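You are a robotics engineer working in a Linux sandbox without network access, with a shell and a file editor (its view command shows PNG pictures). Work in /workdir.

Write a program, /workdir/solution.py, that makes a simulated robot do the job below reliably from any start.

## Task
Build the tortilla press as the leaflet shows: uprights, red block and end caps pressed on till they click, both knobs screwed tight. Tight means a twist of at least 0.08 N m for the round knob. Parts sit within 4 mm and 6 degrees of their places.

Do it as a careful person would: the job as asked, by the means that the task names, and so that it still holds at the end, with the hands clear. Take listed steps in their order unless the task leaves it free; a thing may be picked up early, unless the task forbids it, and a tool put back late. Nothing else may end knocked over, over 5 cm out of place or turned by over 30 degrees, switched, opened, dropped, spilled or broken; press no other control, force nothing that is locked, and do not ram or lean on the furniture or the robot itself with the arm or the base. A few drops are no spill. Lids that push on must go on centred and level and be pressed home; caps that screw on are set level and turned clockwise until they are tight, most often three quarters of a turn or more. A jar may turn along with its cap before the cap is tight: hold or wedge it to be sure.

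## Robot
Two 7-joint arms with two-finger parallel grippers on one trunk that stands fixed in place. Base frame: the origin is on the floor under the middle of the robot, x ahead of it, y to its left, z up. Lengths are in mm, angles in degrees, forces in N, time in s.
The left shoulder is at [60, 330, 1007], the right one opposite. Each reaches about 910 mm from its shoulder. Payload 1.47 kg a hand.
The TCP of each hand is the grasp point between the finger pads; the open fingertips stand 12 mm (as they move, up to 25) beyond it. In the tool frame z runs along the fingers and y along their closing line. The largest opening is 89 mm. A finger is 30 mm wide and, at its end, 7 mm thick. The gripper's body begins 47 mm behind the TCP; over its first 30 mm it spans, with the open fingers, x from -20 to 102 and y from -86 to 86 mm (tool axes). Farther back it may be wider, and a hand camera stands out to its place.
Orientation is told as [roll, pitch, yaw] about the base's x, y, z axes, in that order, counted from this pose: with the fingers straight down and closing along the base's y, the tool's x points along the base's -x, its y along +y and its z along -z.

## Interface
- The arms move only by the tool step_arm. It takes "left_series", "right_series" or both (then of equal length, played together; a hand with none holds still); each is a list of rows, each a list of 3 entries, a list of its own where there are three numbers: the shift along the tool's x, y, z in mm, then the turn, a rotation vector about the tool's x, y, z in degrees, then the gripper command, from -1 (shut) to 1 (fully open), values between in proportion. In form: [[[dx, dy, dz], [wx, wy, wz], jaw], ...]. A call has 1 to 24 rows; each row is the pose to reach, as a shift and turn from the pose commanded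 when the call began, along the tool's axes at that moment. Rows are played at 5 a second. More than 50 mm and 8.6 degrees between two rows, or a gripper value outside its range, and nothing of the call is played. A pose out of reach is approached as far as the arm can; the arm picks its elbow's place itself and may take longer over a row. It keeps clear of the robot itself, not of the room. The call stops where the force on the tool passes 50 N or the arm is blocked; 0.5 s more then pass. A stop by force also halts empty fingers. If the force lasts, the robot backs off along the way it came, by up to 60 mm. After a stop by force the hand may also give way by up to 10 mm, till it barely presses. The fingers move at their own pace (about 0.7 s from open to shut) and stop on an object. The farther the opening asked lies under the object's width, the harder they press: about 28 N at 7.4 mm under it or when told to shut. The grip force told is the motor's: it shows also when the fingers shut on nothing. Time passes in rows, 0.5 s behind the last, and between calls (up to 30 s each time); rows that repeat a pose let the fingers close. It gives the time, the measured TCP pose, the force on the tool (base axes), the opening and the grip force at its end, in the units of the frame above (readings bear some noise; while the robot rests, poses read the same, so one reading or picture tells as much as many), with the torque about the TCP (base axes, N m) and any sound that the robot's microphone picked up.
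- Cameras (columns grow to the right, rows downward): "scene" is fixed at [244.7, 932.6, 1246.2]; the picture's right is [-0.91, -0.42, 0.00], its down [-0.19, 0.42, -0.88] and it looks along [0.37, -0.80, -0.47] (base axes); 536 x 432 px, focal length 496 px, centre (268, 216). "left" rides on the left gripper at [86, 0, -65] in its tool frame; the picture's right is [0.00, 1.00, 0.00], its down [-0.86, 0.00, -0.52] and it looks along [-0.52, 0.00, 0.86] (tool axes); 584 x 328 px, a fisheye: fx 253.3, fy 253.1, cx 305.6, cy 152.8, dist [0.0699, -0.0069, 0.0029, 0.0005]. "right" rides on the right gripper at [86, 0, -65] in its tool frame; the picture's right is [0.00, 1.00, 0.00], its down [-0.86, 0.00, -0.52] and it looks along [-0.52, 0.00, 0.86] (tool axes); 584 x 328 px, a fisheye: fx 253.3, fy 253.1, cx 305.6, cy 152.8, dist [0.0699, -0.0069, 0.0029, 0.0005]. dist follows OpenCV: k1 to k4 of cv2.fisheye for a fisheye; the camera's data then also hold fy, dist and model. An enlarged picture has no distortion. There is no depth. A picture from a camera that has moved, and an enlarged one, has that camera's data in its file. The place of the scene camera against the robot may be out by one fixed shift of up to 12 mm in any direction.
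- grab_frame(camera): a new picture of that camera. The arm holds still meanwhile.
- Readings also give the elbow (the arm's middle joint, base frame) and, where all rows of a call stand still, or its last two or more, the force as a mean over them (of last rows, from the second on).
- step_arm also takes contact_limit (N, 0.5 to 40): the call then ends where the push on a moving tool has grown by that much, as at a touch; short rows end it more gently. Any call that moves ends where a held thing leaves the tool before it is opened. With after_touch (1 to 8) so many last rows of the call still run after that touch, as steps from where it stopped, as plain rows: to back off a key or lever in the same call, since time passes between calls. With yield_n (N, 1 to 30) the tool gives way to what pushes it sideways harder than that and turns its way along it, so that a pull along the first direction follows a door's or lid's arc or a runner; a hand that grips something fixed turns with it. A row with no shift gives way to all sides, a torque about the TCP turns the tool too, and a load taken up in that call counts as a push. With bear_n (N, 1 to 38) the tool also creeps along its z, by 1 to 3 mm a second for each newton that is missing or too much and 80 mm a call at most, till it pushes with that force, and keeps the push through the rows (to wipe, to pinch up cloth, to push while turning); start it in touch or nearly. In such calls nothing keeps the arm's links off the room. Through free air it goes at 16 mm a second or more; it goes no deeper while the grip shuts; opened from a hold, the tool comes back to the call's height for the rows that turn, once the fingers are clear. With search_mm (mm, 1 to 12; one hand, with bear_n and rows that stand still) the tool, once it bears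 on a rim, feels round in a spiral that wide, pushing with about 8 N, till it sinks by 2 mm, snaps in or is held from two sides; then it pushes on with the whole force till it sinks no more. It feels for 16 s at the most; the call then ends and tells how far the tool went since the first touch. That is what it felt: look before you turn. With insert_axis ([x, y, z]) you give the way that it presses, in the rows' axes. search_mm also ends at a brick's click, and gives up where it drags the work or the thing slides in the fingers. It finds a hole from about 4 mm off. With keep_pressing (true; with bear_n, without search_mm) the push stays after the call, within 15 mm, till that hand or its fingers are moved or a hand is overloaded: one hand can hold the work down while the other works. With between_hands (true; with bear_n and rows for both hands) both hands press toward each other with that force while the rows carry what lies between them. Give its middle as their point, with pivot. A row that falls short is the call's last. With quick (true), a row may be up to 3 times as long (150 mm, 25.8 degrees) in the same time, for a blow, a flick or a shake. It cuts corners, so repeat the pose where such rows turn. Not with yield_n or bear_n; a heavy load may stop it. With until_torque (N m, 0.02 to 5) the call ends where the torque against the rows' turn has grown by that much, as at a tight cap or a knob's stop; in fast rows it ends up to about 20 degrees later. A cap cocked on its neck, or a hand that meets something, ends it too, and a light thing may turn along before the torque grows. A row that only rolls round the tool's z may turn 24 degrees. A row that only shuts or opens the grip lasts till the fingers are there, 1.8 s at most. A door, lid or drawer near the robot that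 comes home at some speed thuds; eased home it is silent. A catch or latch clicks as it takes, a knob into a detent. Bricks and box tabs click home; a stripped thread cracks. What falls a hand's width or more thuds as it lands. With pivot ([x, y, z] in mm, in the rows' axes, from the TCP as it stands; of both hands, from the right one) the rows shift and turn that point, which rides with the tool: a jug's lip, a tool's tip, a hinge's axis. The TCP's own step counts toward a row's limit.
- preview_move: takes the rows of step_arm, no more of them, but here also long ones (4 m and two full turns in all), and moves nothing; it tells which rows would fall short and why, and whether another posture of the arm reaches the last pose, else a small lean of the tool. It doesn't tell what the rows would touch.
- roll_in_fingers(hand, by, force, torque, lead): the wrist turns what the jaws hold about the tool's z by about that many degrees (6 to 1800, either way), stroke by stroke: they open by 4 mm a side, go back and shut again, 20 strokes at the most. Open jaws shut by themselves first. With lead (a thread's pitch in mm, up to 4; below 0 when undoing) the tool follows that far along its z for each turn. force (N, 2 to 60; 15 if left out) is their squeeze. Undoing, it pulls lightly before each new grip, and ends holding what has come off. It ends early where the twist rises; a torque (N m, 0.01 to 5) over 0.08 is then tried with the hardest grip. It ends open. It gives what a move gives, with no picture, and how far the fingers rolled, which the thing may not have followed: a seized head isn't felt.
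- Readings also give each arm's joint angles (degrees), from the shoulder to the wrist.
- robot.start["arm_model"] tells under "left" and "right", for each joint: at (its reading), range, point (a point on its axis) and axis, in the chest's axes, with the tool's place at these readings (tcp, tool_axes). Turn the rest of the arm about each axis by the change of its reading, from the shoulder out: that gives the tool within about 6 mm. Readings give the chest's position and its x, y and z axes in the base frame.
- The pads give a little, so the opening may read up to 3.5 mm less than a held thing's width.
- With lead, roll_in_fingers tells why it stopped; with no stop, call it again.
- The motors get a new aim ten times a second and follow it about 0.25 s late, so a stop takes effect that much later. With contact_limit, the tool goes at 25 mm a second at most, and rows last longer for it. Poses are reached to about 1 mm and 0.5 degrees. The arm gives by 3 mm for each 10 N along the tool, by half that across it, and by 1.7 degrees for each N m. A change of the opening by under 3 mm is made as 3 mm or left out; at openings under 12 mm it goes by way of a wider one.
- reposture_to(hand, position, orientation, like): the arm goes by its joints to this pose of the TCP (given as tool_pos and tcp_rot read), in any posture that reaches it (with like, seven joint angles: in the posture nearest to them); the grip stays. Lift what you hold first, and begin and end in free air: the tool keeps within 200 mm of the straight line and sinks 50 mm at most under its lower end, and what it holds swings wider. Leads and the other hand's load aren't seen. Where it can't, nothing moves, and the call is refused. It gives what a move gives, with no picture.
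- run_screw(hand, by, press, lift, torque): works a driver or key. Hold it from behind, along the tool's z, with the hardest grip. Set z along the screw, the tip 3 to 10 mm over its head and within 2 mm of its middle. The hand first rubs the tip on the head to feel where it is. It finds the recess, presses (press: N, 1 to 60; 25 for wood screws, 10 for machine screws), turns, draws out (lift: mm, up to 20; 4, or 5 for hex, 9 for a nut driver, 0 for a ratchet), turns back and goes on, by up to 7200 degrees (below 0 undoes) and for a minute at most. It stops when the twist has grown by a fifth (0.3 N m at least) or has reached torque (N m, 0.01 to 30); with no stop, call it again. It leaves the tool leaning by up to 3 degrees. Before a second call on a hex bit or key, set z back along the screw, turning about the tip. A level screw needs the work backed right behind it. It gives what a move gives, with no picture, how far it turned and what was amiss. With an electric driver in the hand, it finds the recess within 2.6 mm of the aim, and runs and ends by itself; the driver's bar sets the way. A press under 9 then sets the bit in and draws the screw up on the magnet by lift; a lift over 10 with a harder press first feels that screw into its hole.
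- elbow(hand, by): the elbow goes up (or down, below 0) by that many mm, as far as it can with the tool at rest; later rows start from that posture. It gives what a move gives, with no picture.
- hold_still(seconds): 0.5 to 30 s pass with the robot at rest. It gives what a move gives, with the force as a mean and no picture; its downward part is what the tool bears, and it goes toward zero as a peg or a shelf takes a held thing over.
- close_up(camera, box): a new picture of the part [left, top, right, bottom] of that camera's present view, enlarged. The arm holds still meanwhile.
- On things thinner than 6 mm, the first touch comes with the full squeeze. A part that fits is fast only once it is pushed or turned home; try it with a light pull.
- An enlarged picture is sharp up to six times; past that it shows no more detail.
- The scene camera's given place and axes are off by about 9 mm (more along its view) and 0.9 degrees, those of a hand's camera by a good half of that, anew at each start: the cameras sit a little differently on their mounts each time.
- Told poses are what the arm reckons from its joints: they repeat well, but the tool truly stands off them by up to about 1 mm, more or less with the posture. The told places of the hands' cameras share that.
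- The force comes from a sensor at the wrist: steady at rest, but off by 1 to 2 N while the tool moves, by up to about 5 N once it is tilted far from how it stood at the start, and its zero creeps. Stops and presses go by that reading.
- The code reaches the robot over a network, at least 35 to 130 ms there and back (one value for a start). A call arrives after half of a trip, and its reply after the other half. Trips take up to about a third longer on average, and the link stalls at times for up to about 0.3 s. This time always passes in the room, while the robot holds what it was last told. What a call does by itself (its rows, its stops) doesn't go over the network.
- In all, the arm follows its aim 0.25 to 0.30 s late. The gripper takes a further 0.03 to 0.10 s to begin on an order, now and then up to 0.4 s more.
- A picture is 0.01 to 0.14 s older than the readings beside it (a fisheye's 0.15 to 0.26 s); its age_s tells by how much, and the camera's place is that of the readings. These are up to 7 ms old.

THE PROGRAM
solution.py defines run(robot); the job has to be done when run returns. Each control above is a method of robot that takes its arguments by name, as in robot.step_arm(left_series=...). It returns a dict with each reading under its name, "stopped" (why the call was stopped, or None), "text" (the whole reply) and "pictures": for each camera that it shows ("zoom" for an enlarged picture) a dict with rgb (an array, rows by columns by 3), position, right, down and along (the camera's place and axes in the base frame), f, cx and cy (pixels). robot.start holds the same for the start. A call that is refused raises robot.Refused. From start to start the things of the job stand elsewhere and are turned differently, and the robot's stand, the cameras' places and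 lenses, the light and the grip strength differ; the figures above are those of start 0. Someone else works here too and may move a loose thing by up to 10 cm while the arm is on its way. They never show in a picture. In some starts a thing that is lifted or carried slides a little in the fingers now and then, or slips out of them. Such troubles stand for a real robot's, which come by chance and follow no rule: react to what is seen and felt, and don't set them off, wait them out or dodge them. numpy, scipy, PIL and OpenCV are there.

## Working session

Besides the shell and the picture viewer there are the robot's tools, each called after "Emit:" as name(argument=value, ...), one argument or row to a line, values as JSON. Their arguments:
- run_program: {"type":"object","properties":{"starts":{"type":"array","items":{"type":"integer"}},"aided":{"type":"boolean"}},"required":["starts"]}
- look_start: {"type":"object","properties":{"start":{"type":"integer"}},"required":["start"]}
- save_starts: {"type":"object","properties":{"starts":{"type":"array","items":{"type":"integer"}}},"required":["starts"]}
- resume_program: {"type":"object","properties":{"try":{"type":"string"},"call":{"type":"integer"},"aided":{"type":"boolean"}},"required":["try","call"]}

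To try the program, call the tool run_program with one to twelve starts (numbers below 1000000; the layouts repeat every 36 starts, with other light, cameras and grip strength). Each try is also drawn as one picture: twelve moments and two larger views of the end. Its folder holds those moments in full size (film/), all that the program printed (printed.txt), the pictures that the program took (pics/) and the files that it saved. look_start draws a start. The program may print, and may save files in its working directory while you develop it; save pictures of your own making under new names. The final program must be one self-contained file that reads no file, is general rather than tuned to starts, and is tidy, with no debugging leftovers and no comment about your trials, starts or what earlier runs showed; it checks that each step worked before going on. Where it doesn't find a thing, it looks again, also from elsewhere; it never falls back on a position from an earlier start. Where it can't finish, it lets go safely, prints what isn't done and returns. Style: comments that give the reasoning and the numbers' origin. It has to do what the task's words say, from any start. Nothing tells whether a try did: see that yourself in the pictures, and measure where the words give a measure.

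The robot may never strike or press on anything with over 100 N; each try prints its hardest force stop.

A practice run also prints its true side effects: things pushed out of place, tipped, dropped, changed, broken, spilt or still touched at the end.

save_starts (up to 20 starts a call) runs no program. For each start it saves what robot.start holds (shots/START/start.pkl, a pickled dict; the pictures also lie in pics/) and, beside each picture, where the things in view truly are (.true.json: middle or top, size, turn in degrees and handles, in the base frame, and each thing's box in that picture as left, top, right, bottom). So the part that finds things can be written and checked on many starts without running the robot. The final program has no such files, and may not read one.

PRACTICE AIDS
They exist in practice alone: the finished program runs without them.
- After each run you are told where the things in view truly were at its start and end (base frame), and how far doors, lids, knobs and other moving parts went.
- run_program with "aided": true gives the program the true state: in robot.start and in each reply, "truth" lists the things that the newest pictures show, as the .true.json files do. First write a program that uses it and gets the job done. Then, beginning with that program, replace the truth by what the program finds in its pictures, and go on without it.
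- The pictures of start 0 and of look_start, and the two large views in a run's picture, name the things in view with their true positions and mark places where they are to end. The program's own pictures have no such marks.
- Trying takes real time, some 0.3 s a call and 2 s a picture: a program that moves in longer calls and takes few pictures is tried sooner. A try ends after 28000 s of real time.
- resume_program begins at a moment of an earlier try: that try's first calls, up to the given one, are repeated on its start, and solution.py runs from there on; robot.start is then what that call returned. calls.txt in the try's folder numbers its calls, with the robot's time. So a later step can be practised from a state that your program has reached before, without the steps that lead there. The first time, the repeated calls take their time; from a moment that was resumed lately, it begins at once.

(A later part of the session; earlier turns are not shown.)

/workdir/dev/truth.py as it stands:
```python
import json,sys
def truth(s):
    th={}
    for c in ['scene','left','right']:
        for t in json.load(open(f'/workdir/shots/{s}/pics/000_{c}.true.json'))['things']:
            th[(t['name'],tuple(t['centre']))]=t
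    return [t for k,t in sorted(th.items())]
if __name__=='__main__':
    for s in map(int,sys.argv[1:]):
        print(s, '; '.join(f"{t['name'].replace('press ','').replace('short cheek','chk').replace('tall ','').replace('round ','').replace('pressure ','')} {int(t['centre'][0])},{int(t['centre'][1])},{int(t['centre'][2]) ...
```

```bash
cd /workdir && cat src/i_hands.py | sed -n 1,420p
```

```text
# ----------------------------------------------------------------------------
# Looking about
# ----------------------------------------------------------------------------
class Eyes:
    """Looks for things with the hands' cameras, and keeps the bench up to date."""

    def __init__(self, link, bench):
        self.link, self.bench, self.arms = link, bench, link.arms
        self.centre = None      # where the base was found; the kit is laid out round it
        # Of the present step: from where it has been watched, how often it has failed, and the clicks before it.
        self.watched, self.failures, self.clicks = [], 0, 0
        self.shoved = False     # whether the press may have moved since it was last measured

    @property
    def free(self):
        return [arm for arm in self.arms if not arm.held and not arm.busy]

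    def go(self, arm, T, then=None):
        """Travels to T, with the other hand out of the way unless it is at work."""
        other = arm.other
        near = min(np.linalg.norm((other.pose - P)[:2, 3]) for P in (T, arm.pose, (T + arm.pose) / 2))
        if near < 420 and not other.busy:
            try:
                park(self.bench, other)
            except Trouble:     # this hand may be what is in its way
                park(self.bench, arm)
                park(self.bench, other)
        travel(self.bench, arm, T, then)

    def viewpoint(self, arm, point, distance, bearing=None, slant=25):
        """A tool pose from which the camera sees a point from that far, slant degrees off the vertical,
        and if it can, from the given bearing; else from farther and lower. Returns its cost too."""
        best = (np.inf, None)
        for farther in (0, 60, 130, 210):
            options = []
            for twist, tilt in itertools.product(range(0, 360, 15), (-30, -15, 0, 15, 30)):
                # The camera sees from 5 to 42 degrees off the fingers' line, with the picture's middle at 31.
                R, wanted = turn(Z, twist) @ turn(Y, -tilt) @ DOWN, max(slant, min(slant + farther / 8, 55))
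                slope = np.clip(wanted, tilt + 5, tilt + 42)
                eye = point + (distance + farther) * turn(Z, twist) @ turn(Y, -slope) @ Z
                cost = abs(slope - wanted) / 8 + ((slope - tilt - 25) / 20) ** 2
                cost += gap(pose(rotation=R), arm.pose)[1] / 180
                if bearing is not None:
                    cost += (wrap(twist + 180 - bearing) / 30) ** 2
                options.append((cost + farther / 20, pose(eye - R @ CAMERA_MOUNT[:3, 3], R)))
            tools = np.array([T for _, T in options])
            costs = vec(*(cost for cost, _ in options)) + arm_cost(arm, tools)
            costs[self.bench.hand_room(arm, tools, FULL_OPENING) < 15] = np.inf
            best = min(best, (costs.min(), tools[costs.argmin()]), key=lambda option: option[0])
            if best[0] < 5 + farther / 20:
                break
        return best

    def look_from(self, arm, point, radius, distance, bearing=None, slant=25):
        cost, T = self.viewpoint(arm, point, distance, bearing, slant)
        if not np.isfinite(cost):
            raise Trouble(f"the {arm.side} camera cannot get a view")
        arm.asked_opening = FULL_OPENING
        self.go(arm, T)
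        return arm.look(point, radius)

    def look_at(self, point, radius, distance, bearing=None, slant=25):
        """The same, with the free hand that is better placed."""
        def cost(arm):
            return self.viewpoint(arm, point, distance, bearing, slant)[0] + gap(arm.pose, pose(point))[0] / 250

        return self.look_from(min(self.free, key=cost), point, radius, distance, bearing, slant)

    def find_base(self):
        """Looks from where the hands stand, and if need be from other places at that height."""
        for shift in ((0, 0), (60, -120), (-40, 240), (100, -120)):
            results = []
            for arm in self.arms:
                if any(shift):
                    arm.move(arm.within_reach(shifted(arm.pose, (shift[0], arm.sign * shift[1], 0))))
                results.append(base_in(arm.look(apply(arm.pose @ CAMERA_MOUNT, 300 * Z), 270)))
            quality, T = best_of(results)
            if quality > 0.55:
                base = Thing(BASE, pose(T[:3, 3], turn(Z, heading(T[:3, 0]))))
                base.seat, self.centre, self.bench.table = np.eye(4), T[:3, 3], T[2, 3] - BASE_HEIGHT
                self.bench.things.append(base)
                return
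        raise Trouble("the base is nowhere to be seen")

    def calibrate(self, arm):
        """Finds how the camera truly sits on the hand, from views of the base with the hand turned and tilted.
        Returns the base's pose."""
        bench, middle = self.bench, self.bench.press[:3, 3]
        toward = heading(arm.shoulder - middle)
        views, near = [], []
        for distance, bearing, slant in ((320, 50, 20), (270, 70, 60), (300, 140, 25), (320, 215, 0)):
            views.append(self.look_from(arm, middle, 175, distance, toward + arm.sign * bearing, slant))
            if bearing < 90:    # facing away from the robot, the black fingers have something light behind them
                near.append(arm.look(arm.pose[:3, 3], 68))
                near[-1].hands = []
        score, T, error = mount_from(views, near, bench.press)
        arm.mount_error = arm.mount_error @ error
        log("calibrate", arm.side, pp(T), score, np.round(difference(arm.mount_error, np.eye(4)), 2).tolist())  # DEBUG
        if score < 0.5:
            raise Trouble(f"the {arm.side} camera's pictures of the base do not agree")
        bench.press = T
        white = np.median([sample(view.blurred(3), view.project(T[None, None, :3, 3]))[0, 0] for view in views], 0)
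        arm.white = white / white.mean()
        return T

    def scan(self, spots, slant=0):
        """A chart from pictures of these spots on the table, 480 mm wide each."""
        spots = np.array([(x, y, self.bench.table + 10) for x, y in spots])
        views = [self.look_at(spot, 240, 340, 0 if slant == 0 else 180, slant) for spot in spots]
        return Chart(views, spots.min(0) - 240, spots.max(0) + (330, 240, 0), self.bench.table + 20)

    def survey(self):
        """Finds the kit and what else stands about. The parts lie up to 530 mm to either side of the base."""
        ring = ((-70, 220), (-70, 440), (130, 440), (130, 220))
        chart = self.scan([self.centre[:2] + (x, side * y) for side in (1, -1) for x, y in ring])
        find_furniture(self.bench, chart)
        for shape, count in KIT.items():
            search(self.bench, chart, shape, count, self.bench.table + vec(0, 5, 10))
        find_clutter(self.bench, chart)
        overlay("survey a", chart.views[:4], [(t.shape, t.T) for t in self.bench.things])  # DEBUG
        overlay("survey b", chart.views[4:], [(t.shape, t.T) for t in self.bench.things])  # DEBUG

    def floors(self, near):
        """The heights that a part may lie on there: table, board, half on each, base and plate."""
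        on_press = np.linalg.norm(near[:2] - self.bench.press[:2, 3]) < 300
        return self.bench.table + vec(0, 5, 10, BASE_HEIGHT, BASE_HEIGHT + 14)[:5 if on_press else 3]

    def inspect(self, thing):
        """Looks at a thing from near by, from as many sides as it takes to be sure how it lies."""
        shape, views, quality = thing.shape, [], 0
        middle = np.r_[thing.middle[:2], min(thing.middle[2], self.bench.table + 60)]
        reach = shape.radius + 30
        for bearing in (215, 140, 285, 70, 0):
            views.append(self.look_at(middle, reach, 130 + 0.9 * shape.radius, bearing, 38))
            if len(views) < 2:
                continue
            chart = Chart(views, middle - reach, middle + reach, middle[2])
            results = [settle(self.bench, thing, thing.T, views)]
            results += candidates(self.bench, chart, thing, 1, self.floors(middle))
            quality, T = best_of(results)
            # Only its hole tells one end of an upright or a cap from the other.
            spots = np.concatenate([shape.seen_spots(apply(inv(T), view.camera[:3, 3])) for view in views])
            told = shape not in (CHEEK, POST, CAP) or COLOURS.index("hole") in spots[:, 3]
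            if (quality > SURE and told) or (quality < LIKELY and len(views) > 2):
                break
        log("inspect", shape.name, len(views), quality, pp(T), gap(T, thing.T))  # DEBUG
        overlay("inspect " + shape.name, views, [(shape, T)], 0.5)  # DEBUG
        if quality > LIKELY + 0.05:
            thing.T, thing.sure = T, True

    def hunt(self, shape, near):
        """Searches for a missing part round a place, then all over the table from other places than before."""
        areas = [[near[:2] + (x, y) for x, y in ((-40, 70), (60, -70))]] if near is not None else []
        areas += [[self.centre[:2] + (x, y) for y in ys for x in (-110, 110)]
                  for ys in ((-110, 110), (330, 560), (-330, -560))]
        count = len(self.bench.every(shape))
        for slant, spots in itertools.product((0, 25), areas):
            search(self.bench, self.scan(spots, slant), shape, KIT[shape] - count, self.floors(np.mean(spots, 0)))
            if len(self.bench.every(shape)) > count:
                return
        self.bench.phantoms.clear()
        raise Trouble(f"a {shape.name} is nowhere to be seen")

    def make_sure(self, shape):
        """Sees to it that all loose parts of a shape are known, and how they lie."""
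        bench = self.bench
        for _ in range(8):
            doubtful = [thing for thing in bench.loose(shape) if not thing.sure]
            if doubtful:
                self.inspect(doubtful[0])
                if not doubtful[0].sure:
                    bench.dismiss(doubtful[0])
                    self.hunt(shape, doubtful[0].middle)
            elif len(bench.every(shape)) < KIT[shape]:
                self.hunt(shape, None)
            else:
                return
        raise Trouble(f"a {shape.name} cannot be made out")

    def group(self, things, spread):
        """Mounted things as one body, in the press frame."""
        level = pose(self.bench.press[:3, 3], turn(Z, heading(self.bench.press[:3, 0])))
        members = [(thing.shape, thing.seat) for thing in things]
        return Body(members, level, spread, self.bench.screens(things, level[:3, 3]))

    def fit_press(self, views):
        """Measures where the press stands, as this camera sees it from here. Tells whether it was seen.
        A fit has a reach of about 5 mm, so a poor one is begun anew from places round about."""
        tries = []
        for x, y in sorted(itertools.product((0, -8, 8), repeat=2), key=np.linalg.norm):
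            frame = self.group(self.bench.frame, (3, 3, 1.5, 0.2, 0.2, 1.5))
            frame.T = frame.start = frame.T @ pose((x, y, 0))
            fit_all([frame], views, (6, 3, 1.5))
            tries.append((frame.score, frame.T))
            if frame.score > 0.6:
                break
        score, T = best_of(tries)
        log("  press", difference(T, self.bench.press), score, len(tries))  # DEBUG
        if score > 0.42:
            self.bench.press = T
        return score > 0.42

    def find_press(self):
        """Searches for the press round its last place, in case it has been moved."""
        bench = self.bench
        yaw, members = heading(bench.press[:3, 0]), [(thing.shape, thing.seat) for thing in bench.mounted]
        for slant, aside in ((0, 60), (25, 130)):
            chart = self.scan([bench.press[:2, 3] + (0, y) for y in (aside, -aside)], slant)
            guesses = chart.guesses(BASE, Z, [bench.table], 4, (yaw - 60, yaw + 60), members)
            fits = [fit(members, T, chart.views, (5, 5, 1, 0.2, 0.2, 3), (8, 4, 2))
                    for _, T in guesses + [(0, bench.press)]]
            score, T = best_of(fits)
            log("find press", score, difference(T, bench.press), [g[0] for g in guesses], [f[0] for f in fits])  # DEBUG
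            overlay("find press", chart.views, [(s, T @ p) for s, p in members])  # DEBUG
            if score > 0.45:
                bench.press = T
                return
        raise Trouble("the base is nowhere to be seen")


# ----------------------------------------------------------------------------
# Picking up, putting down and pressing
# ----------------------------------------------------------------------------
GIVE, SIDE_GIVE = 0.4, 0.15     # mm by which an arm gives for each N, along a push and across it
ROLL_OPENING = 39.0     # between two strokes on a knob
KNOB_HOLD = 23.5        # the fingertips' height over a knob's foot; its head reaches from 19 to 32 mm


class Hands(Eyes):
    def grasp(self, plan):
        arm, thing = plan.arm, plan.thing
        back = pose((0, 0, -APPROACH))
        size = thing.shape.radius + 20
        # Two looks on the way in, a good 30 degrees apart, fix its place to some tenths of a mm.
        ready = thing.T @ plan.tool @ back
        arm.asked_opening = FULL_OPENING
        aside = [arm.within_reach(shifted(ready @ pose((x, 0, -20)), 65 * Z)) for x in (-60, -30, 0)]
        room = np.minimum(self.bench.hand_room(arm, np.array(aside), FULL_OPENING), 20)
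        self.go(arm, aside[np.argmax(room)], thing.T @ plan.tool)
        views = [arm.look(thing.middle, size)]
        arm.asked_opening = plan.opening
        travel(self.bench, arm, ready)
        views.append(arm.look(thing.middle, size))
        quality, T = judge(self.bench, thing, thing.T, views, (3, 3, 2, 3, 3, 3), (5, 2.5, 1.5))
        # Highlights on rounded edges feign a tilt of some degrees, so lying flat is given the benefit of the doubt.
        up = max(thing.shape.rests, key=lambda up: T[2, :3] @ up)
        if angle(T[:3, :3] @ up, Z) < 9:
            level = pose(np.r_[T[:2, 3], thing.T[2, 3]], aligning(T[:3, :3] @ up, Z) @ T[:3, :3])
            flat = judge(self.bench, thing, level, views, (2, 2, 0.3, 0.1, 0.1, 2), (4, 2.5, 1.5))
            log("  flat", flat[0], quality, difference(T, flat[1]))  # DEBUG
            quality, T = flat if flat[0] > quality - 0.04 else (quality, T)
        log("  pick fit", quality, difference(T, thing.T))  # DEBUG
        overlay("pick " + thing.shape.name, views, [(thing.shape, T)], 0.6)  # DEBUG
        if quality < LIKELY or gap(T, thing.T)[0] > 6:
            raise Trouble(f"the {thing.shape.name} is not where it was")
        thing.T = T
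        tool = T @ plan.tool
        arm.follow(line_poses(arm.pose, tool @ pose((0, 0, -14)), 12))
        if arm.move(tool, 3, contact_limit=7):
            log("  touched at", difference(arm.pose, tool), arm.force)  # DEBUG
            if gap(arm.pose, tool)[0] > 4:
                arm.move(tool @ back)
                raise Trouble(f"the fingers met something on the way to the {thing.shape.name}")
            arm.shift(1.5 * Z)
        there = arm.pose
        arm.grip(0)
        log("  grip", arm.opening, plan.width, difference(there, tool))  # DEBUG
        if not -4.5 < arm.opening - plan.width < 2:
            arm.grip(plan.opening)
            arm.move(tool @ back)
            raise Trouble(f"the fingers did not close on the {thing.shape.name}")
        # The pads centre and square the part; along them it stays where it lay.
        miss = (inv(tool) @ there)[:3, 3] * (1, 0, 1)
        arm.held, arm.in_hand, arm.width = thing, shifted(plan.in_hand, -miss), arm.opening
        arm.taken_from = T

    def let_go(self, arm):
        thing, arm.held = arm.held, None
        thing.sure = False
        arm.grip(arm.width + RELEASE_PLAY + 1.5)
        arm.move(arm.pose @ pose((0, 0, -APPROACH)), 12)
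        return thing

    def best_twin(self, arm, goal):
        """Of the poses in which the held part looks the same at its goal, the one that suits the hand."""
        twins = np.array(arm.held.shape.twins)
        slack = Goal(goal.T, goal.way_in, goal.lean_limit + 15, goal.watch)
        costs = slack.costs(self.bench, arm, arm.held, (twins @ inv(arm.in_hand))[None], [arm.width])[0]
        tools = goal.T @ twins @ inv(arm.in_hand)
        turning = [gap(T, arm.pose)[1] / 200 for T in tools]
        return twins[np.argmin(np.minimum(costs, 50 + np.minimum(arm_cost(arm, tools), 50)) + turning)]

    def put_down(self, arm, goal):
        T = goal.T @ self.best_twin(arm, goal)
        tool = T @ inv(arm.in_hand)
        self.go(arm, shifted(tool, 25 * Z), tool)
        if not arm.move(shifted(tool, 4 * Z), 2, contact_limit=3):
            arm.move(shifted(tool, -4 * Z), 0.7, contact_limit=2.5)
        log("  put down", difference(arm.pose, tool), arm.force)  # DEBUG
        self.let_go(arm).T = T

    def lay_aside(self, arm):
        """Puts the held part down on a free spot, whichever way up suits the hand. Large parts,
        and those that have to be taken just as they lay on their board, go back where they came from."""
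        bench, shape = self.bench, arm.held.shape
        from_press = engaged(shape, inv(bench.press) @ arm.taken_from)
        if shape in (PLATE, LEVER, LONG_PIN, SHORT_PIN, CAP) and not from_press:
            return self.put_down(arm, Goal(arm.taken_from))
        tools = (np.array(shape.twins) @ inv(arm.in_hand))[None]
        places = [Goal(place.T, lean_limit=LEAN_LIMIT + 10) for place in stopovers(bench, arm.held)]
        self.put_down(arm, min(places, key=lambda place: place.costs(bench, arm, arm.held, tools, [arm.width]).min()))

    def shove(self, arm, thing, tool, shift, T):
        """Pushes a thing along with shut fingertips. It weighs under 1 N, so 4 N mean that something is in the way."""
        arm.asked_opening, thing.sure = 0, False
        log("push", thing.shape.name, pp(tool), shift, pp(thing.T), pp(T))  # DEBUG
        self.go(arm, shifted(tool, 25 * Z), shifted(tool, shift))
        if not arm.move(tool, 3, contact_limit=4) and not arm.shift(shift, 4, contact_limit=4):
            thing.T = T
        log("  pushed", difference(arm.pose, shifted(tool, shift)))  # DEBUG
        arm.follow([shifted(arm.pose, up * Z - 4 * unit(shift)) for up in (2, 15, 40)])

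    def take(self, shape, goal):
        """Gets a part of this shape into a hand, so that it can go to the goal. Returns the arm."""
        shun = []
        for tries in range(12):
            self.make_sure(shape)
            things = self.bench.loose(shape)
            plan = plan_move(self.bench, self.arms, things, goal, shun)
            # Where a push does not bring a part into reach, or nearly, a skewed grip has the first try.
            outlook, push = (np.inf, None) if plan or tries > 8 else plan_push(self.bench, self.arms, things)
            if plan is None and outlook > 103:
                plan = plan_move(self.bench, self.arms, things, goal, shun, skews=SKEWS)
            if plan is None and push:
                self.shove(*push)
                continue
            if plan is None:
                for thing in things:
                    self.bench.dismiss(thing)
                raise Trouble(f"no hand can take the {shape.name}")
            log("plan", shape.name, plan.arm.side, plan.cost, pp(plan.thing.T @ plan.tool), plan.opening, plan.goal is goal or pp(plan.goal.T))  # DEBUG
            try:
                self.grasp(plan)
                plan.arm.follow([shifted(plan.arm.pose, up * Z) for up in (6, 12, 24, 45)])
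                if plan.goal is goal:
                    return plan.arm
                self.put_down(plan.arm, plan.goal)
            except Trouble as trouble:
                log("TROUBLE", trouble)  # DEBUG
                if plan.arm.held:
                    raise
                shun.append(plan.thing.T @ plan.tool)
            plan.thing.sure = False
        raise Trouble(f"the {shape.name} cannot be taken as needed")

    def held_body(self, arm, slide=(0, 0, 0)):
        """The held part as a body. It can slide along the pads and turn on them: x, z and the angle."""
        pads = pose((0, 0, tip_reach(arm.width) - 8))
        T = arm.pose @ pads @ pose((slide[0], 0, slide[1]), turn(Y, slide[2]))
        return Body([(arm.held.shape, inv(pads) @ arm.in_hand)], T, (2, 0.5, 2, 0.6, 3, 0.6),
                    self.bench.screens([arm.held], T[:3, 3]), T[:3, :3])

    def watch(self, arm, hosts, tool, spot, radius):
        """Takes the other hand to where its camera best adds to what this hand's own will see of the held part
        and the hosts, with the tool at a pose. Sides that have been tried for this seat count less.
        Tells whether there was such a place."""
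        bodies = [self.held_body(arm), self.group(hosts, (1, 1, 1, 1, 1, 1))]
        bodies[0].T = tool @ inv(arm.pose) @ bodies[0].T
        bodies[1].screens = self.bench.screens(hosts + [arm.held], spot) + [(arm.held.shape, tool @ arm.in_hand)]

        def knowledge(eye, whole):
            hand = (hand_shape(arm.width, whole), tool)
            return np.linalg.inv(sum(body.doubt(eye, hand, spot, radius) for body in bodies))

        own, options = np.eye(6) / 9 + knowledge(apply(tool, CAMERA_MOUNT[:3, 3]), False), []
        distance = 200 + radius
        for bearing, slant in itertools.product(range(0, 360, 20), (50, 68)):
            cost, T = self.viewpoint(arm.other, spot, distance, bearing, slant)
            if cost < 16:
                doubt = np.diag(np.linalg.inv(own + knowledge(apply(T, CAMERA_MOUNT[:3, 3]), True)))
                error = np.sqrt(doubt[:3].sum() + 0.15 * doubt[3:].sum())
                tried = sum(np.linalg.norm(T[:3, 3] - place) < 110 for place in self.watched)
                options.append((error + 0.03 * cost + 0.3 * tried, T))
        arm.other.asked_opening = FULL_OPENING
        for cost, T in sorted(options, key=lambda option: option[0])[:8:2]:
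            log("  watch", cost, pp(T), np.sqrt(np.diag(np.linalg.inv(own))))  # DEBUG
            self.watched.append(T[:3, 3])
            with contextlib.suppress(Trouble):
                self.go(arm.other, T)
                return True
        log("  no watch")  # DEBUG
        return False

    def compare(self, arm, hosts, spot, radius, gripped, watched):
        """Measures the held part and the hosts together, in pictures from both hands that show both, so that the
        errors of cameras and arms cancel. gripped: how the part sat at first. Returns the hosts' press frame."""
        bench, shape = self.bench, arm.held.shape
        aside, own = [arm.other.look(spot, radius)] if watched else [], [arm.look(spot, radius)]
        arm.in_hand = gripped
        tries = [self.held_body(arm, slide) for slide in itertools.product((0, -7, 7), (0, 7), (0, -12, 12))]
        for body in tries:
            fit_all([body], aside or own, (6, 3, 1.5))
        slid, part = max(tries, key=lambda body: body.score), self.held_body(arm)
        log("  slid", tries[0].score, slid.score, difference(slid.T, part.T))  # DEBUG
        part.T = tries[0].T
        if slid.score > tries[0].score + 0.08:
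            part.T = part.start = slid.T
        host = self.group(hosts, (1.2, 1.2, 1.2, 0.2, 0.2, 0.4) if hosts == bench.frame else (2, 2, 1.2, 0.5, 0.5, 2))
        fit_all([part, host], aside + own, (5, 2.5, 1.2), each_shaky(aside, 1.3))
        in_hand = inv(arm.pose) @ part.T @ part.members[0][1]
        log("  compare", difference(in_hand, gripped), part.score, "host", difference(host.T, host.start), host.score)  # DEBUG
        overlay("compare " + shape.name, aside + own, [(s, body.T @ p) for body in (part, host) for s, p in body.members])  # DEBUG
        if host.score < 0.35:
            raise Trouble("the press is not where it was")
        if part.score < 0.35:
            raise Trouble(f"the {shape.name} does not sit in the fingers as it should")
        arm.in_hand, arm.held.T = in_hand, arm.pose @ in_hand
        return host.T
```

```bash
cd /workdir && cat src/i_hands.py | sed -n 420,670p; cat dev/t_smoke.py; cat dev/lib.py
```

```text
        return host.T

    def line_up(self, arm, hosts, seat, way, lean_limit, tip, radius):
        """Brings the held part to the start of its way in. Returns the tool's pose for the part at its seat."""
        frame, gripped = self.bench.press, arm.in_hand
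        seat = seat @ self.best_twin(arm, Goal(frame @ seat, frame[:3, :3] @ way, lean_limit, tip))
        spot = apply(frame, apply(seat, tip) - way + 4 * unit(way))

        def tool(back=0):
            return frame @ shifted(seat, -back * way) @ inv(arm.in_hand)

        # It is first checked from 45 mm higher, where neither a slide nor a moved press does harm.
        self.go(arm, arm.within_reach(shifted(tool(1), 45 * Z)), tool())
        arm.busy = True
        try:
            watched = self.watch(arm, hosts, tool(1), spot, radius)
            frame = self.compare(arm, hosts, spot + 25 * Z, radius + 25, gripped, watched)
            for _ in range(3):
                before = tool()
                travel(self.bench, arm, tool(1), tool())
                frame = self.compare(arm, hosts, spot, radius, gripped, watched)
                if max(gap(tool(), before)) < 2:
                    break
        finally:    # the hand that came last leaves first
            park(self.bench, arm.other)
            arm.busy = False
        return tool()

    def advance(self, arm, tool, way, stops, limit, jolt=0):
        """Goes toward a tool pose along a unit vector, halting so many mm short of it, till the push has grown by
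        limit, or by jolt more while it moves. The arm is off by about 0.5 mm anew after each move,
        so only half of each error is put right. Returns how many mm are left."""
        idle = arm.force
        for short in stops:
            error = difference(arm.pose, tool)
            error[:3] -= (error[:3] @ way) * way
            # While the tool moves, the sensor is off by up to 2 N.
            stopped = arm.move(nudged(shifted(tool, -short * way), error / 2), 1.2, contact_limit=max(limit + jolt, 3))
            log("   advance", short, inv(pose(rotation=self.bench.press[:3, :3]))[:3, :3] @ difference(arm.pose, tool)[:3], difference(arm.pose, tool)[3:], arm.force - idle, bool(stopped))  # DEBUG
            if stopped or (idle - arm.force) @ way > limit:
                break
            if np.linalg.norm(np.cross(arm.pose[:3, 3] - tool[:3, 3], way)) > 3:
                raise Trouble(f"the {arm.side} arm cannot keep to its line")
        return (tool[:3, 3] - arm.pose[:3, 3]) @ way

    def feel_in(self, arm, tool, way):
        """Gets the held part off the rim on which it has landed. A steady push mostly does it; else it feels round
        for the hole, which may drag the press by some mm. Returns how many mm are left."""
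        start = arm.pose
        for search in ({}, {"search_mm": 3}):
            if (arm.pose - start)[:3, 3] @ way < 2.5:
                arm.stay(2, bear_n=9, insert_axis=(arm.pose[:3, :3].T @ way).tolist(), **search)
                log("   feel in", search, self.link.last["stopped"], difference(arm.pose, tool), arm.force)  # DEBUG
                self.shoved |= bool(search)
                arm.check_hold()
        return (tool[:3, 3] - arm.pose[:3, 3]) @ way

    @contextlib.contextmanager
    def way_out(self, arm):
        """If what is done in here goes wrong, the hand goes back the way it came.
        A part that sticks is left where it is, or it would drag the press along."""
        start, idle = arm.pose, arm.force
        try:
            yield
        except Trouble:
            self.ease({arm: idle})
            back = unit((start - arm.pose)[:3, 3])
            for T in line_poses(arm.pose, start, 9):
                arm.move(T, 4)
                if arm.held and (idle - arm.force) @ back > 3 + 5 * back[2]:
                    self.ease({arm: idle})
                    self.let_go(arm)
                    break
            raise

    def step(self, hands, shifts):
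        """Shifts the hands together. The second row lets the forces settle."""
        self.link.call("step_arm", **{hand.side + "_series": hand.rows([shifted(hand.pose, shift)] * 2)
                                      for hand, shift in zip(hands, shifts)})

    def ease(self, idle):
        """Takes the load off the hands; idle holds the force that each reads when free.
        Two hands have to ease off together, or the one would shove the press."""
        for _ in range(8):
            forces = np.array([hand.force - free for hand, free in idle.items()])
            if np.linalg.norm(forces, axis=1).max() > 3:
                self.step(idle, 1.3 * SIDE_GIVE * forces)
                log("   ease", [hand.force - free for hand, free in idle.items()])  # DEBUG

    def press_down(self, top):
        """Presses with shut fingertips on a point of the press, given in its frame, till there is a click."""
        bench = self.bench
        tools = np.array([bench.press @ pose(top + tip_reach(0) * Z, hand_rotation(twist)) for twist in (0, 180)])
        costs = [np.minimum(arm_cost(arm, tools), 99) + [max(gap(T, arm.pose)) / 100 for T in tools]
                 for arm in self.arms]
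        a, k = np.unravel_index(np.argmin(costs), (2, 2))
        arm, tool = self.arms[a], tools[k]
        arm.asked_opening = 0
        self.go(arm, shifted(tool, 30 * Z), tool)
        idle = {arm: arm.force}
        with self.way_out(arm):
            if self.advance(arm, tool, -Z, (14, -4), 4) < 20 and self.link.clicks == self.clicks:
                self.squeeze(-Z, idle)
        arm.shift(35 * Z)

    def pusher(self, arm, point, way):
        """Takes shut fingertips near a point, to push it along a level way. Returns the tool's pose at the touch."""
        bench, tools, back = self.bench, [], pose((0, 0, -110))
        for twist, bearing, tilt in itertools.product(range(0, 360, 30), range(-75, 76, 15), (15, 25, 35, 45, 55)):
            R = hand_rotation(twist, tilt * np.cross(turn(Z, bearing) @ way, Z))
            ahead = R.T @ way
            # The tips are 30 x 14 mm. A corner of them touches, or the whole of an edge that lies square to the way.
            touch = np.r_[(15, 7) * np.tanh(6 * ahead[:2]), tip_reach(0)]
            depth = np.abs(ahead[:2]) @ (15, 7) - ahead[:2] @ touch[:2]
            tools.append(pose(point - R @ touch - depth * way, R))
        tools = np.array(tools)
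        near = pose(-14 * way) @ tools
        apart = np.minimum(*(bench.hand_room(arm, stack, 0, bench.things) for stack in (tools, near @ back)))
        costs = arm_cost(arm, tools) + arm_cost(arm, near @ back) / 2 + 0.3 / np.maximum(tools[:, :3, 2] @ way, 0.01)
        costs += np.where((bench.hand_room(arm, near, 0) > 8) & (apart > 5), 50 / np.maximum(apart, 1), np.inf)
        arm.asked_opening = 0
        for k in np.argsort(costs)[:30:5]:
            log("  pusher", costs[k], pp(tools[k]), apart[k])  # DEBUG
            with contextlib.suppress(Trouble):
                if np.isfinite(costs[k]):
                    # It comes along its fingers: straight above, the other arm's wrist may be in the way.
                    self.go(arm, near[k] @ back, tools[k])
                    travel(bench, arm, near[k])
                    return tools[k]
        raise Trouble(f"the {arm.side} hand cannot get there to push")

    @contextlib.contextmanager
    def backing(self, arm, point, way):
        """Meanwhile the other hand's fingertips hold a point of the press against this hand's push along a way.
        Gives the forces that the hands read when free."""
        other, arm.busy, self.shoved = arm.other, True, True
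        tool = self.pusher(other, point, -way)
        idle = {arm: arm.force, other: other.force}
        try:
            self.advance(other, tool, -way, (7, -3), 2.5)
            yield idle
        finally:
            self.ease(idle)
            other.follow([shifted(other.pose, 14 * way) @ pose((0, 0, -back)) for back in (0, 40, 80)])
            arm.busy = False

    def squeeze(self, way, idle):
        """Pushes along a way in small steps till there is a click. idle: for the hand that pushes,
        and for one that holds against it, the force that it reads when free. Under load an arm strays aside,
        which would cock the part and shove the press, so each step yields to the sideways force."""
        ways = np.array([way, -way][:len(idle)])
        for _ in range(26):
            forces = np.array([hand.force - free for hand, free in idle.items()])
            push, *holds = pushes = -(forces * ways).sum(1)
            log("   squeeze", forces, [hand.pose[:3, 3] for hand in idle], self.link.clicks - self.clicks)  # DEBUG
            if self.link.clicks > self.clicks or push > 40:      # push fits take up to about 35 N
                break
            # Holding with 2 N more keeps a pin's head on its upright.
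            lengths = vec(1.5, *(np.clip(GIVE * (push + 2 - hold) + 1.5 * (push > 3), -2, 3) for hold in holds))
            self.step(idle, lengths[:, None] * ways + np.clip(SIDE_GIVE * (forces + pushes[:, None] * ways), -1.2, 1.2))
        self.ease(idle)

    def stroke(self, arm, knob, place):
        """The longest run of tool poses at a place, clockwise 3 degrees apart, in which the parted fingers have room.
        Between the lever and the post, the plate's knob leaves them about 40 degrees."""
        tools = np.array([pose(place, hand_rotation(twist)) for twist in range(720, 0, -3)])
        free = (self.bench.hand_room(arm, tools, ROLL_OPENING + 2, [knob]) > 0) & (np.abs(arm.posture(tools)[1]) < 150)
        runs = [np.arange(k, k + np.argmin(np.r_[free[k:k + 57], False])) for k in range(120)]
        return tools[min(runs, key=lambda run: arm_cost(arm, tools[run]).max(initial=0) - len(run) / 4)]

    def screw(self, knob, floor, shift):
        """Screws a knob down to a floor, stroke by stroke, draws it aside by shift and tightens it once more.
        Its thread takes 6 turns of 1 mm. The twist is about twice the 0.08 N m that the task asks for."""
        def place():
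            return np.r_[knob.T[:2, 3], floor + KNOB_HOLD + tip_reach(30)]

        strokes = {arm: self.stroke(arm, knob, place()) for arm in self.arms}
        arm = min(self.arms, key=lambda arm: arm_cost(arm, strokes[arm]).max(initial=0) - len(strokes[arm]) / 4)
        stroke = strokes[arm]
        log("  stroke", arm.side, len(stroke), [len(s) for s in strokes.values()])  # DEBUG
        if len(stroke) < 6:
            raise Trouble("there is no room to turn the knob")
        arm.asked_opening = ROLL_OPENING
        self.go(arm, shifted(stroke[0], 42 * Z), stroke[-1])
        views = [arm.look(knob.middle, 40)]
        arm.move(shifted(stroke[0], 22 * Z))
        views.append(arm.look(knob.middle, 40))
        upright = pose(np.r_[knob.T[:2, 3], floor + 3])
        score, knob.T = fit(alone(KNOB), upright, views, (2, 2, 3, 0.3, 0.3, 0.1), (6, 3, 1.5))
        log("  knob", score, difference(knob.T, upright))  # DEBUG
        overlay("screw", views, [(KNOB, knob.T)], 0.6)  # DEBUG
        if score < 0.45:
            raise Trouble("the knob is not on its stud")
        stroke = pose(place() - stroke[0, :3, 3]) @ stroke
        height, by, rolled, stops = np.clip(knob.T[2, 3] - floor, 0, 6), 3 * (len(stroke) - 1), 0, 0
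        try:
            while stops < 2:
                if rolled > 3400 or arm.move(shifted(stroke[0], max(height - rolled / 360, 0) * Z), 6, contact_limit=8):
                    raise Trouble("the knob does not get tight")
                if stops:
                    arm.grip(0)
                    self.nudge(arm, shifted(arm.pose, shift))
                    stroke, shift, arm.asked_opening = pose(shift) @ stroke, 0 * Z, ROLL_OPENING
                reply = self.link.call("roll_in_fingers", hand=arm.side, by=by, torque=0.15, lead=1)
                rolled += max(reply["fingers rolled"], 15)
                stops = stops + 1 if "twist" in (reply["stopped"] or "") else 0
                log("   rolled", rolled, reply["stopped"], arm.force)  # DEBUG
        finally:
            arm.shift(45 * Z, 12)

    def nudge(self, arm, tool):
        """Makes a short move exactly; each try ends up to 0.7 mm off its aim."""
        for _ in range(4):
            if np.linalg.norm((arm.pose - tool)[:2, 3]) > 0.4:
                arm.move(tool, 1, contact_limit=12)
                log("   nudge", difference(arm.pose, tool), arm.force)  # DEBUG

    def measure(self, things, spot, radius, bearings):
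        """Looks at the press from the given sides of it, and measures how it stands and how the things lie on it."""
        bench = self.bench
        for lost in (False, True):
            if lost:
                self.find_press()
            point, yaw = apply(bench.press, spot), heading(bench.press[:3, 0])
            views = [self.look_at(point, radius, 120 + radius, yaw + bearing, 30) for bearing in bearings]
            if self.fit_press(views):
                break
        bodies = [self.group(bench.frame, (1, 1, 1, 0.2, 0.2, 0.4))]
        for thing in things:    # each may have swung about its hinge
            hinge = pose(apply(thing.seat, HINGES[thing.shape]))
            tries = [Body([(thing.shape, inv(hinge) @ thing.seat)], bench.press @ hinge @ pose(rotation=turn(Z, yaw)),
                          (2, 1.5, 0.7, 0.4, 0.5, 1.5), bench.screens([thing], thing.middle)) for yaw in (0, -2, 2)]
            fit_all(tries, views, (5, 2.5, 1.5))
            bodies.append(max(tries, key=lambda body: body.score))
        fit_all(bodies, views, (2.5, 1.2), each_shaky(views))
        overlay("measure", views, [(s, body.T @ p) for body in bodies for s, p in body.members])  # DEBUG
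        for thing, body in zip(things, bodies[1:]):
            log("  measure", thing.shape.name, body.score, pp(inv(SEATS[thing.shape][0]) @ inv(bodies[0].T) @ body.T @ body.members[0][1]), bodies[0].score)  # DEBUG
            if body.score < 0.35:
                raise Trouble(f"the {thing.shape.name} is not where it was put")
            thing.seat = inv(bodies[0].T) @ body.T @ body.members[0][1]
        bench.press, self.shoved = bodies[0].T, False

    def recheck(self):
        if self.shoved:
            self.measure([], 0 * Z, 170, (-90,))
exec(open('/workdir/dev/lib.py').read())
link,bench=offline(sorted(glob.glob('runs/029_start15/cp_*taken_plate*'))[2])
L,R=link.arms
def put(arm,p,r,q,o):
    link.last=dict(link.last); link.last.update({arm.side+'_tool_pos':p,arm.side+'_tcp_rot':r,arm.side+'_joint angles':q,arm.side+'_opening':o})
    link.last[arm.side+'_elbow']=apply(arm.links(np.array(q,float))[3],arm.model['point'][3])
    if arm.held: arm.held.T=arm.pose@arm.in_hand
def call(name,**a):
    if name=='preview_move': return dict(text='ok')
    for arm in link.arms:
        rows=a.get(arm.side+'_series')
        if rows:
            T=arm.pose@pose(rows[-1][0],turn(rows[-1][1],1))
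            steps=np.linalg.norm(np.diff([[0,0,0]]+[r[0] for r in rows],axis=0),axis=1)
            print('  ',arm.side,name,steps.round().astype(int).tolist(),'jaw',round(rows[0][2],2),pp(T))
            q=arm.angles_for(T)
            put(arm,T[:3,3],Rotation.from_matrix(T[:3,:3]@DOWN).as_euler('xyz',degrees=True),q,arm.opening if arm.held else (rows[-1][2]+1)*44.4)
    return dict(stopped=None,text='')
link.call=call
b=Builder(link,bench)
for watcher in (([595.7,-4.5,1028.8],[0.1,-30,105],[18,26,5,77,29,75,89]),([471.3,27.1,936.7],[-0.2,-30.1,60.3],[29,2,11,131,28,21,136])):
    put(L,[555.4,82.2,905.1],[0.4,0,95.1],[26,20,1,102,0,59,-58],44); put(R,*watcher,88.8)
    c,r=L.swept([L.pose]); print('room',(R.distance(c)-r).min(),'up',L.passes([shifted(L.pose,125*Z)]),'down',L.passes([shifted(L.pose,-45*Z)]))
    t0=time.time(); b.go(R,pose((500,70,960),hand_rotation(0))); print(time.time()-t0)
# fingers round a post
L.held=None; bench.things=[t for t in bench.things if t.shape is not PLATE]
put(L,[360,470,1030],[0,0,150],[2,-32,-21,133,-11,77,-44],88.8)
post=bench.every(POST)[0]; T=pose(post.middle+(-25,0,40),turn(Y,-45)@DOWN); T=pose(post.middle+30*Z,turn(Z,heading(bench.press[:3,0])+90)@turn(Y,-45)@DOWN)@pose((0,0,-36))
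put(R,T[:3,3],Rotation.from_matrix(T[:3,:3]@DOWN).as_euler('xyz',degrees=True),R.angles_for(T),46.5)
R.asked_opening=0
b.go(R,pose(post.middle+110*Z,hand_rotation(0)))
import sys, glob, pickle, time, os
os.environ.setdefault("OPENBLAS_NUM_THREADS", "1")
sys.path.insert(0, '/workdir/dev')
from truth import truth
_text = "".join(open(f).read() for f in sorted(glob.glob('/workdir/src/*.py'))) + open('/workdir/dev/debug.py').read()
open('/tmp/_all.py', 'w').write(_text)
exec(compile(_text, '/tmp/_all.py', 'exec'))
SURVEYS = {int(f.split('start')[1].split('/')[0]): f for f in sorted(glob.glob('/workdir/runs/*/survey.pkl'))}
def log(*a): print(" ".join(map(fmt, a)))
def offline(cp):
    """link and bench from a checkpoint file, with both hands far away"""
    import json
    global RESUME
    class F: pass
    r = F(); r.start = pickle.load(open('/workdir/shots/0/start.pkl', 'rb'))
    for s, y in (("left", 470), ("right", -470)): r.start[s + "_tool_pos"] = [300, y * 2, 1030]
    RESUME = (json.load(open(cp)), dict(lens={k: r.start['pictures']['left'][k] for k in ("f", "fy", "cx", "cy", "dist")}, arm_model=r.start['arm_model']))
    return start_up(r)
def run_views(folder, calls=None):
    """{call: View} for the close-ups of a run, with the mounts of its last checkpoint"""
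    import json
    cp = json.load(open(sorted(glob.glob(folder + '/cp_*.json'))[-1])); out = {}
    rows = [l.split() for l in open(folder + '/views.txt')]; files = sorted(glob.glob(folder + '/pics/*zoom*.png'))
    class A: pass
    for (call, side, opening), f in zip(rows, files):
        if calls is not None and int(call) not in calls: continue
        j = json.load(open(f[:-4] + '.json')); a = A(); st = cp['arms'][side == 'right']
        j = j.get('camera', j) if isinstance(j.get('camera'), dict) else j
        told = pose(j['position'], Rotation.from_matrix(np.array([j['right'], j['down'], j['along']]).T).as_matrix())
        a.side, a.mount_error, a.pose, a.opening, a.held, a.white = side, np.array(st[0]), told @ inv(CAMERA_MOUNT), float(opening), None, np.float32(st[5])
        a.other = A(); a.other.opening, a.other.pose = 88, pose((0, 0, 3000))
        out[int(call)] = View(dict(j, rgb=cv2.imread(f)[..., ::-1].copy()), a)
    return out
```

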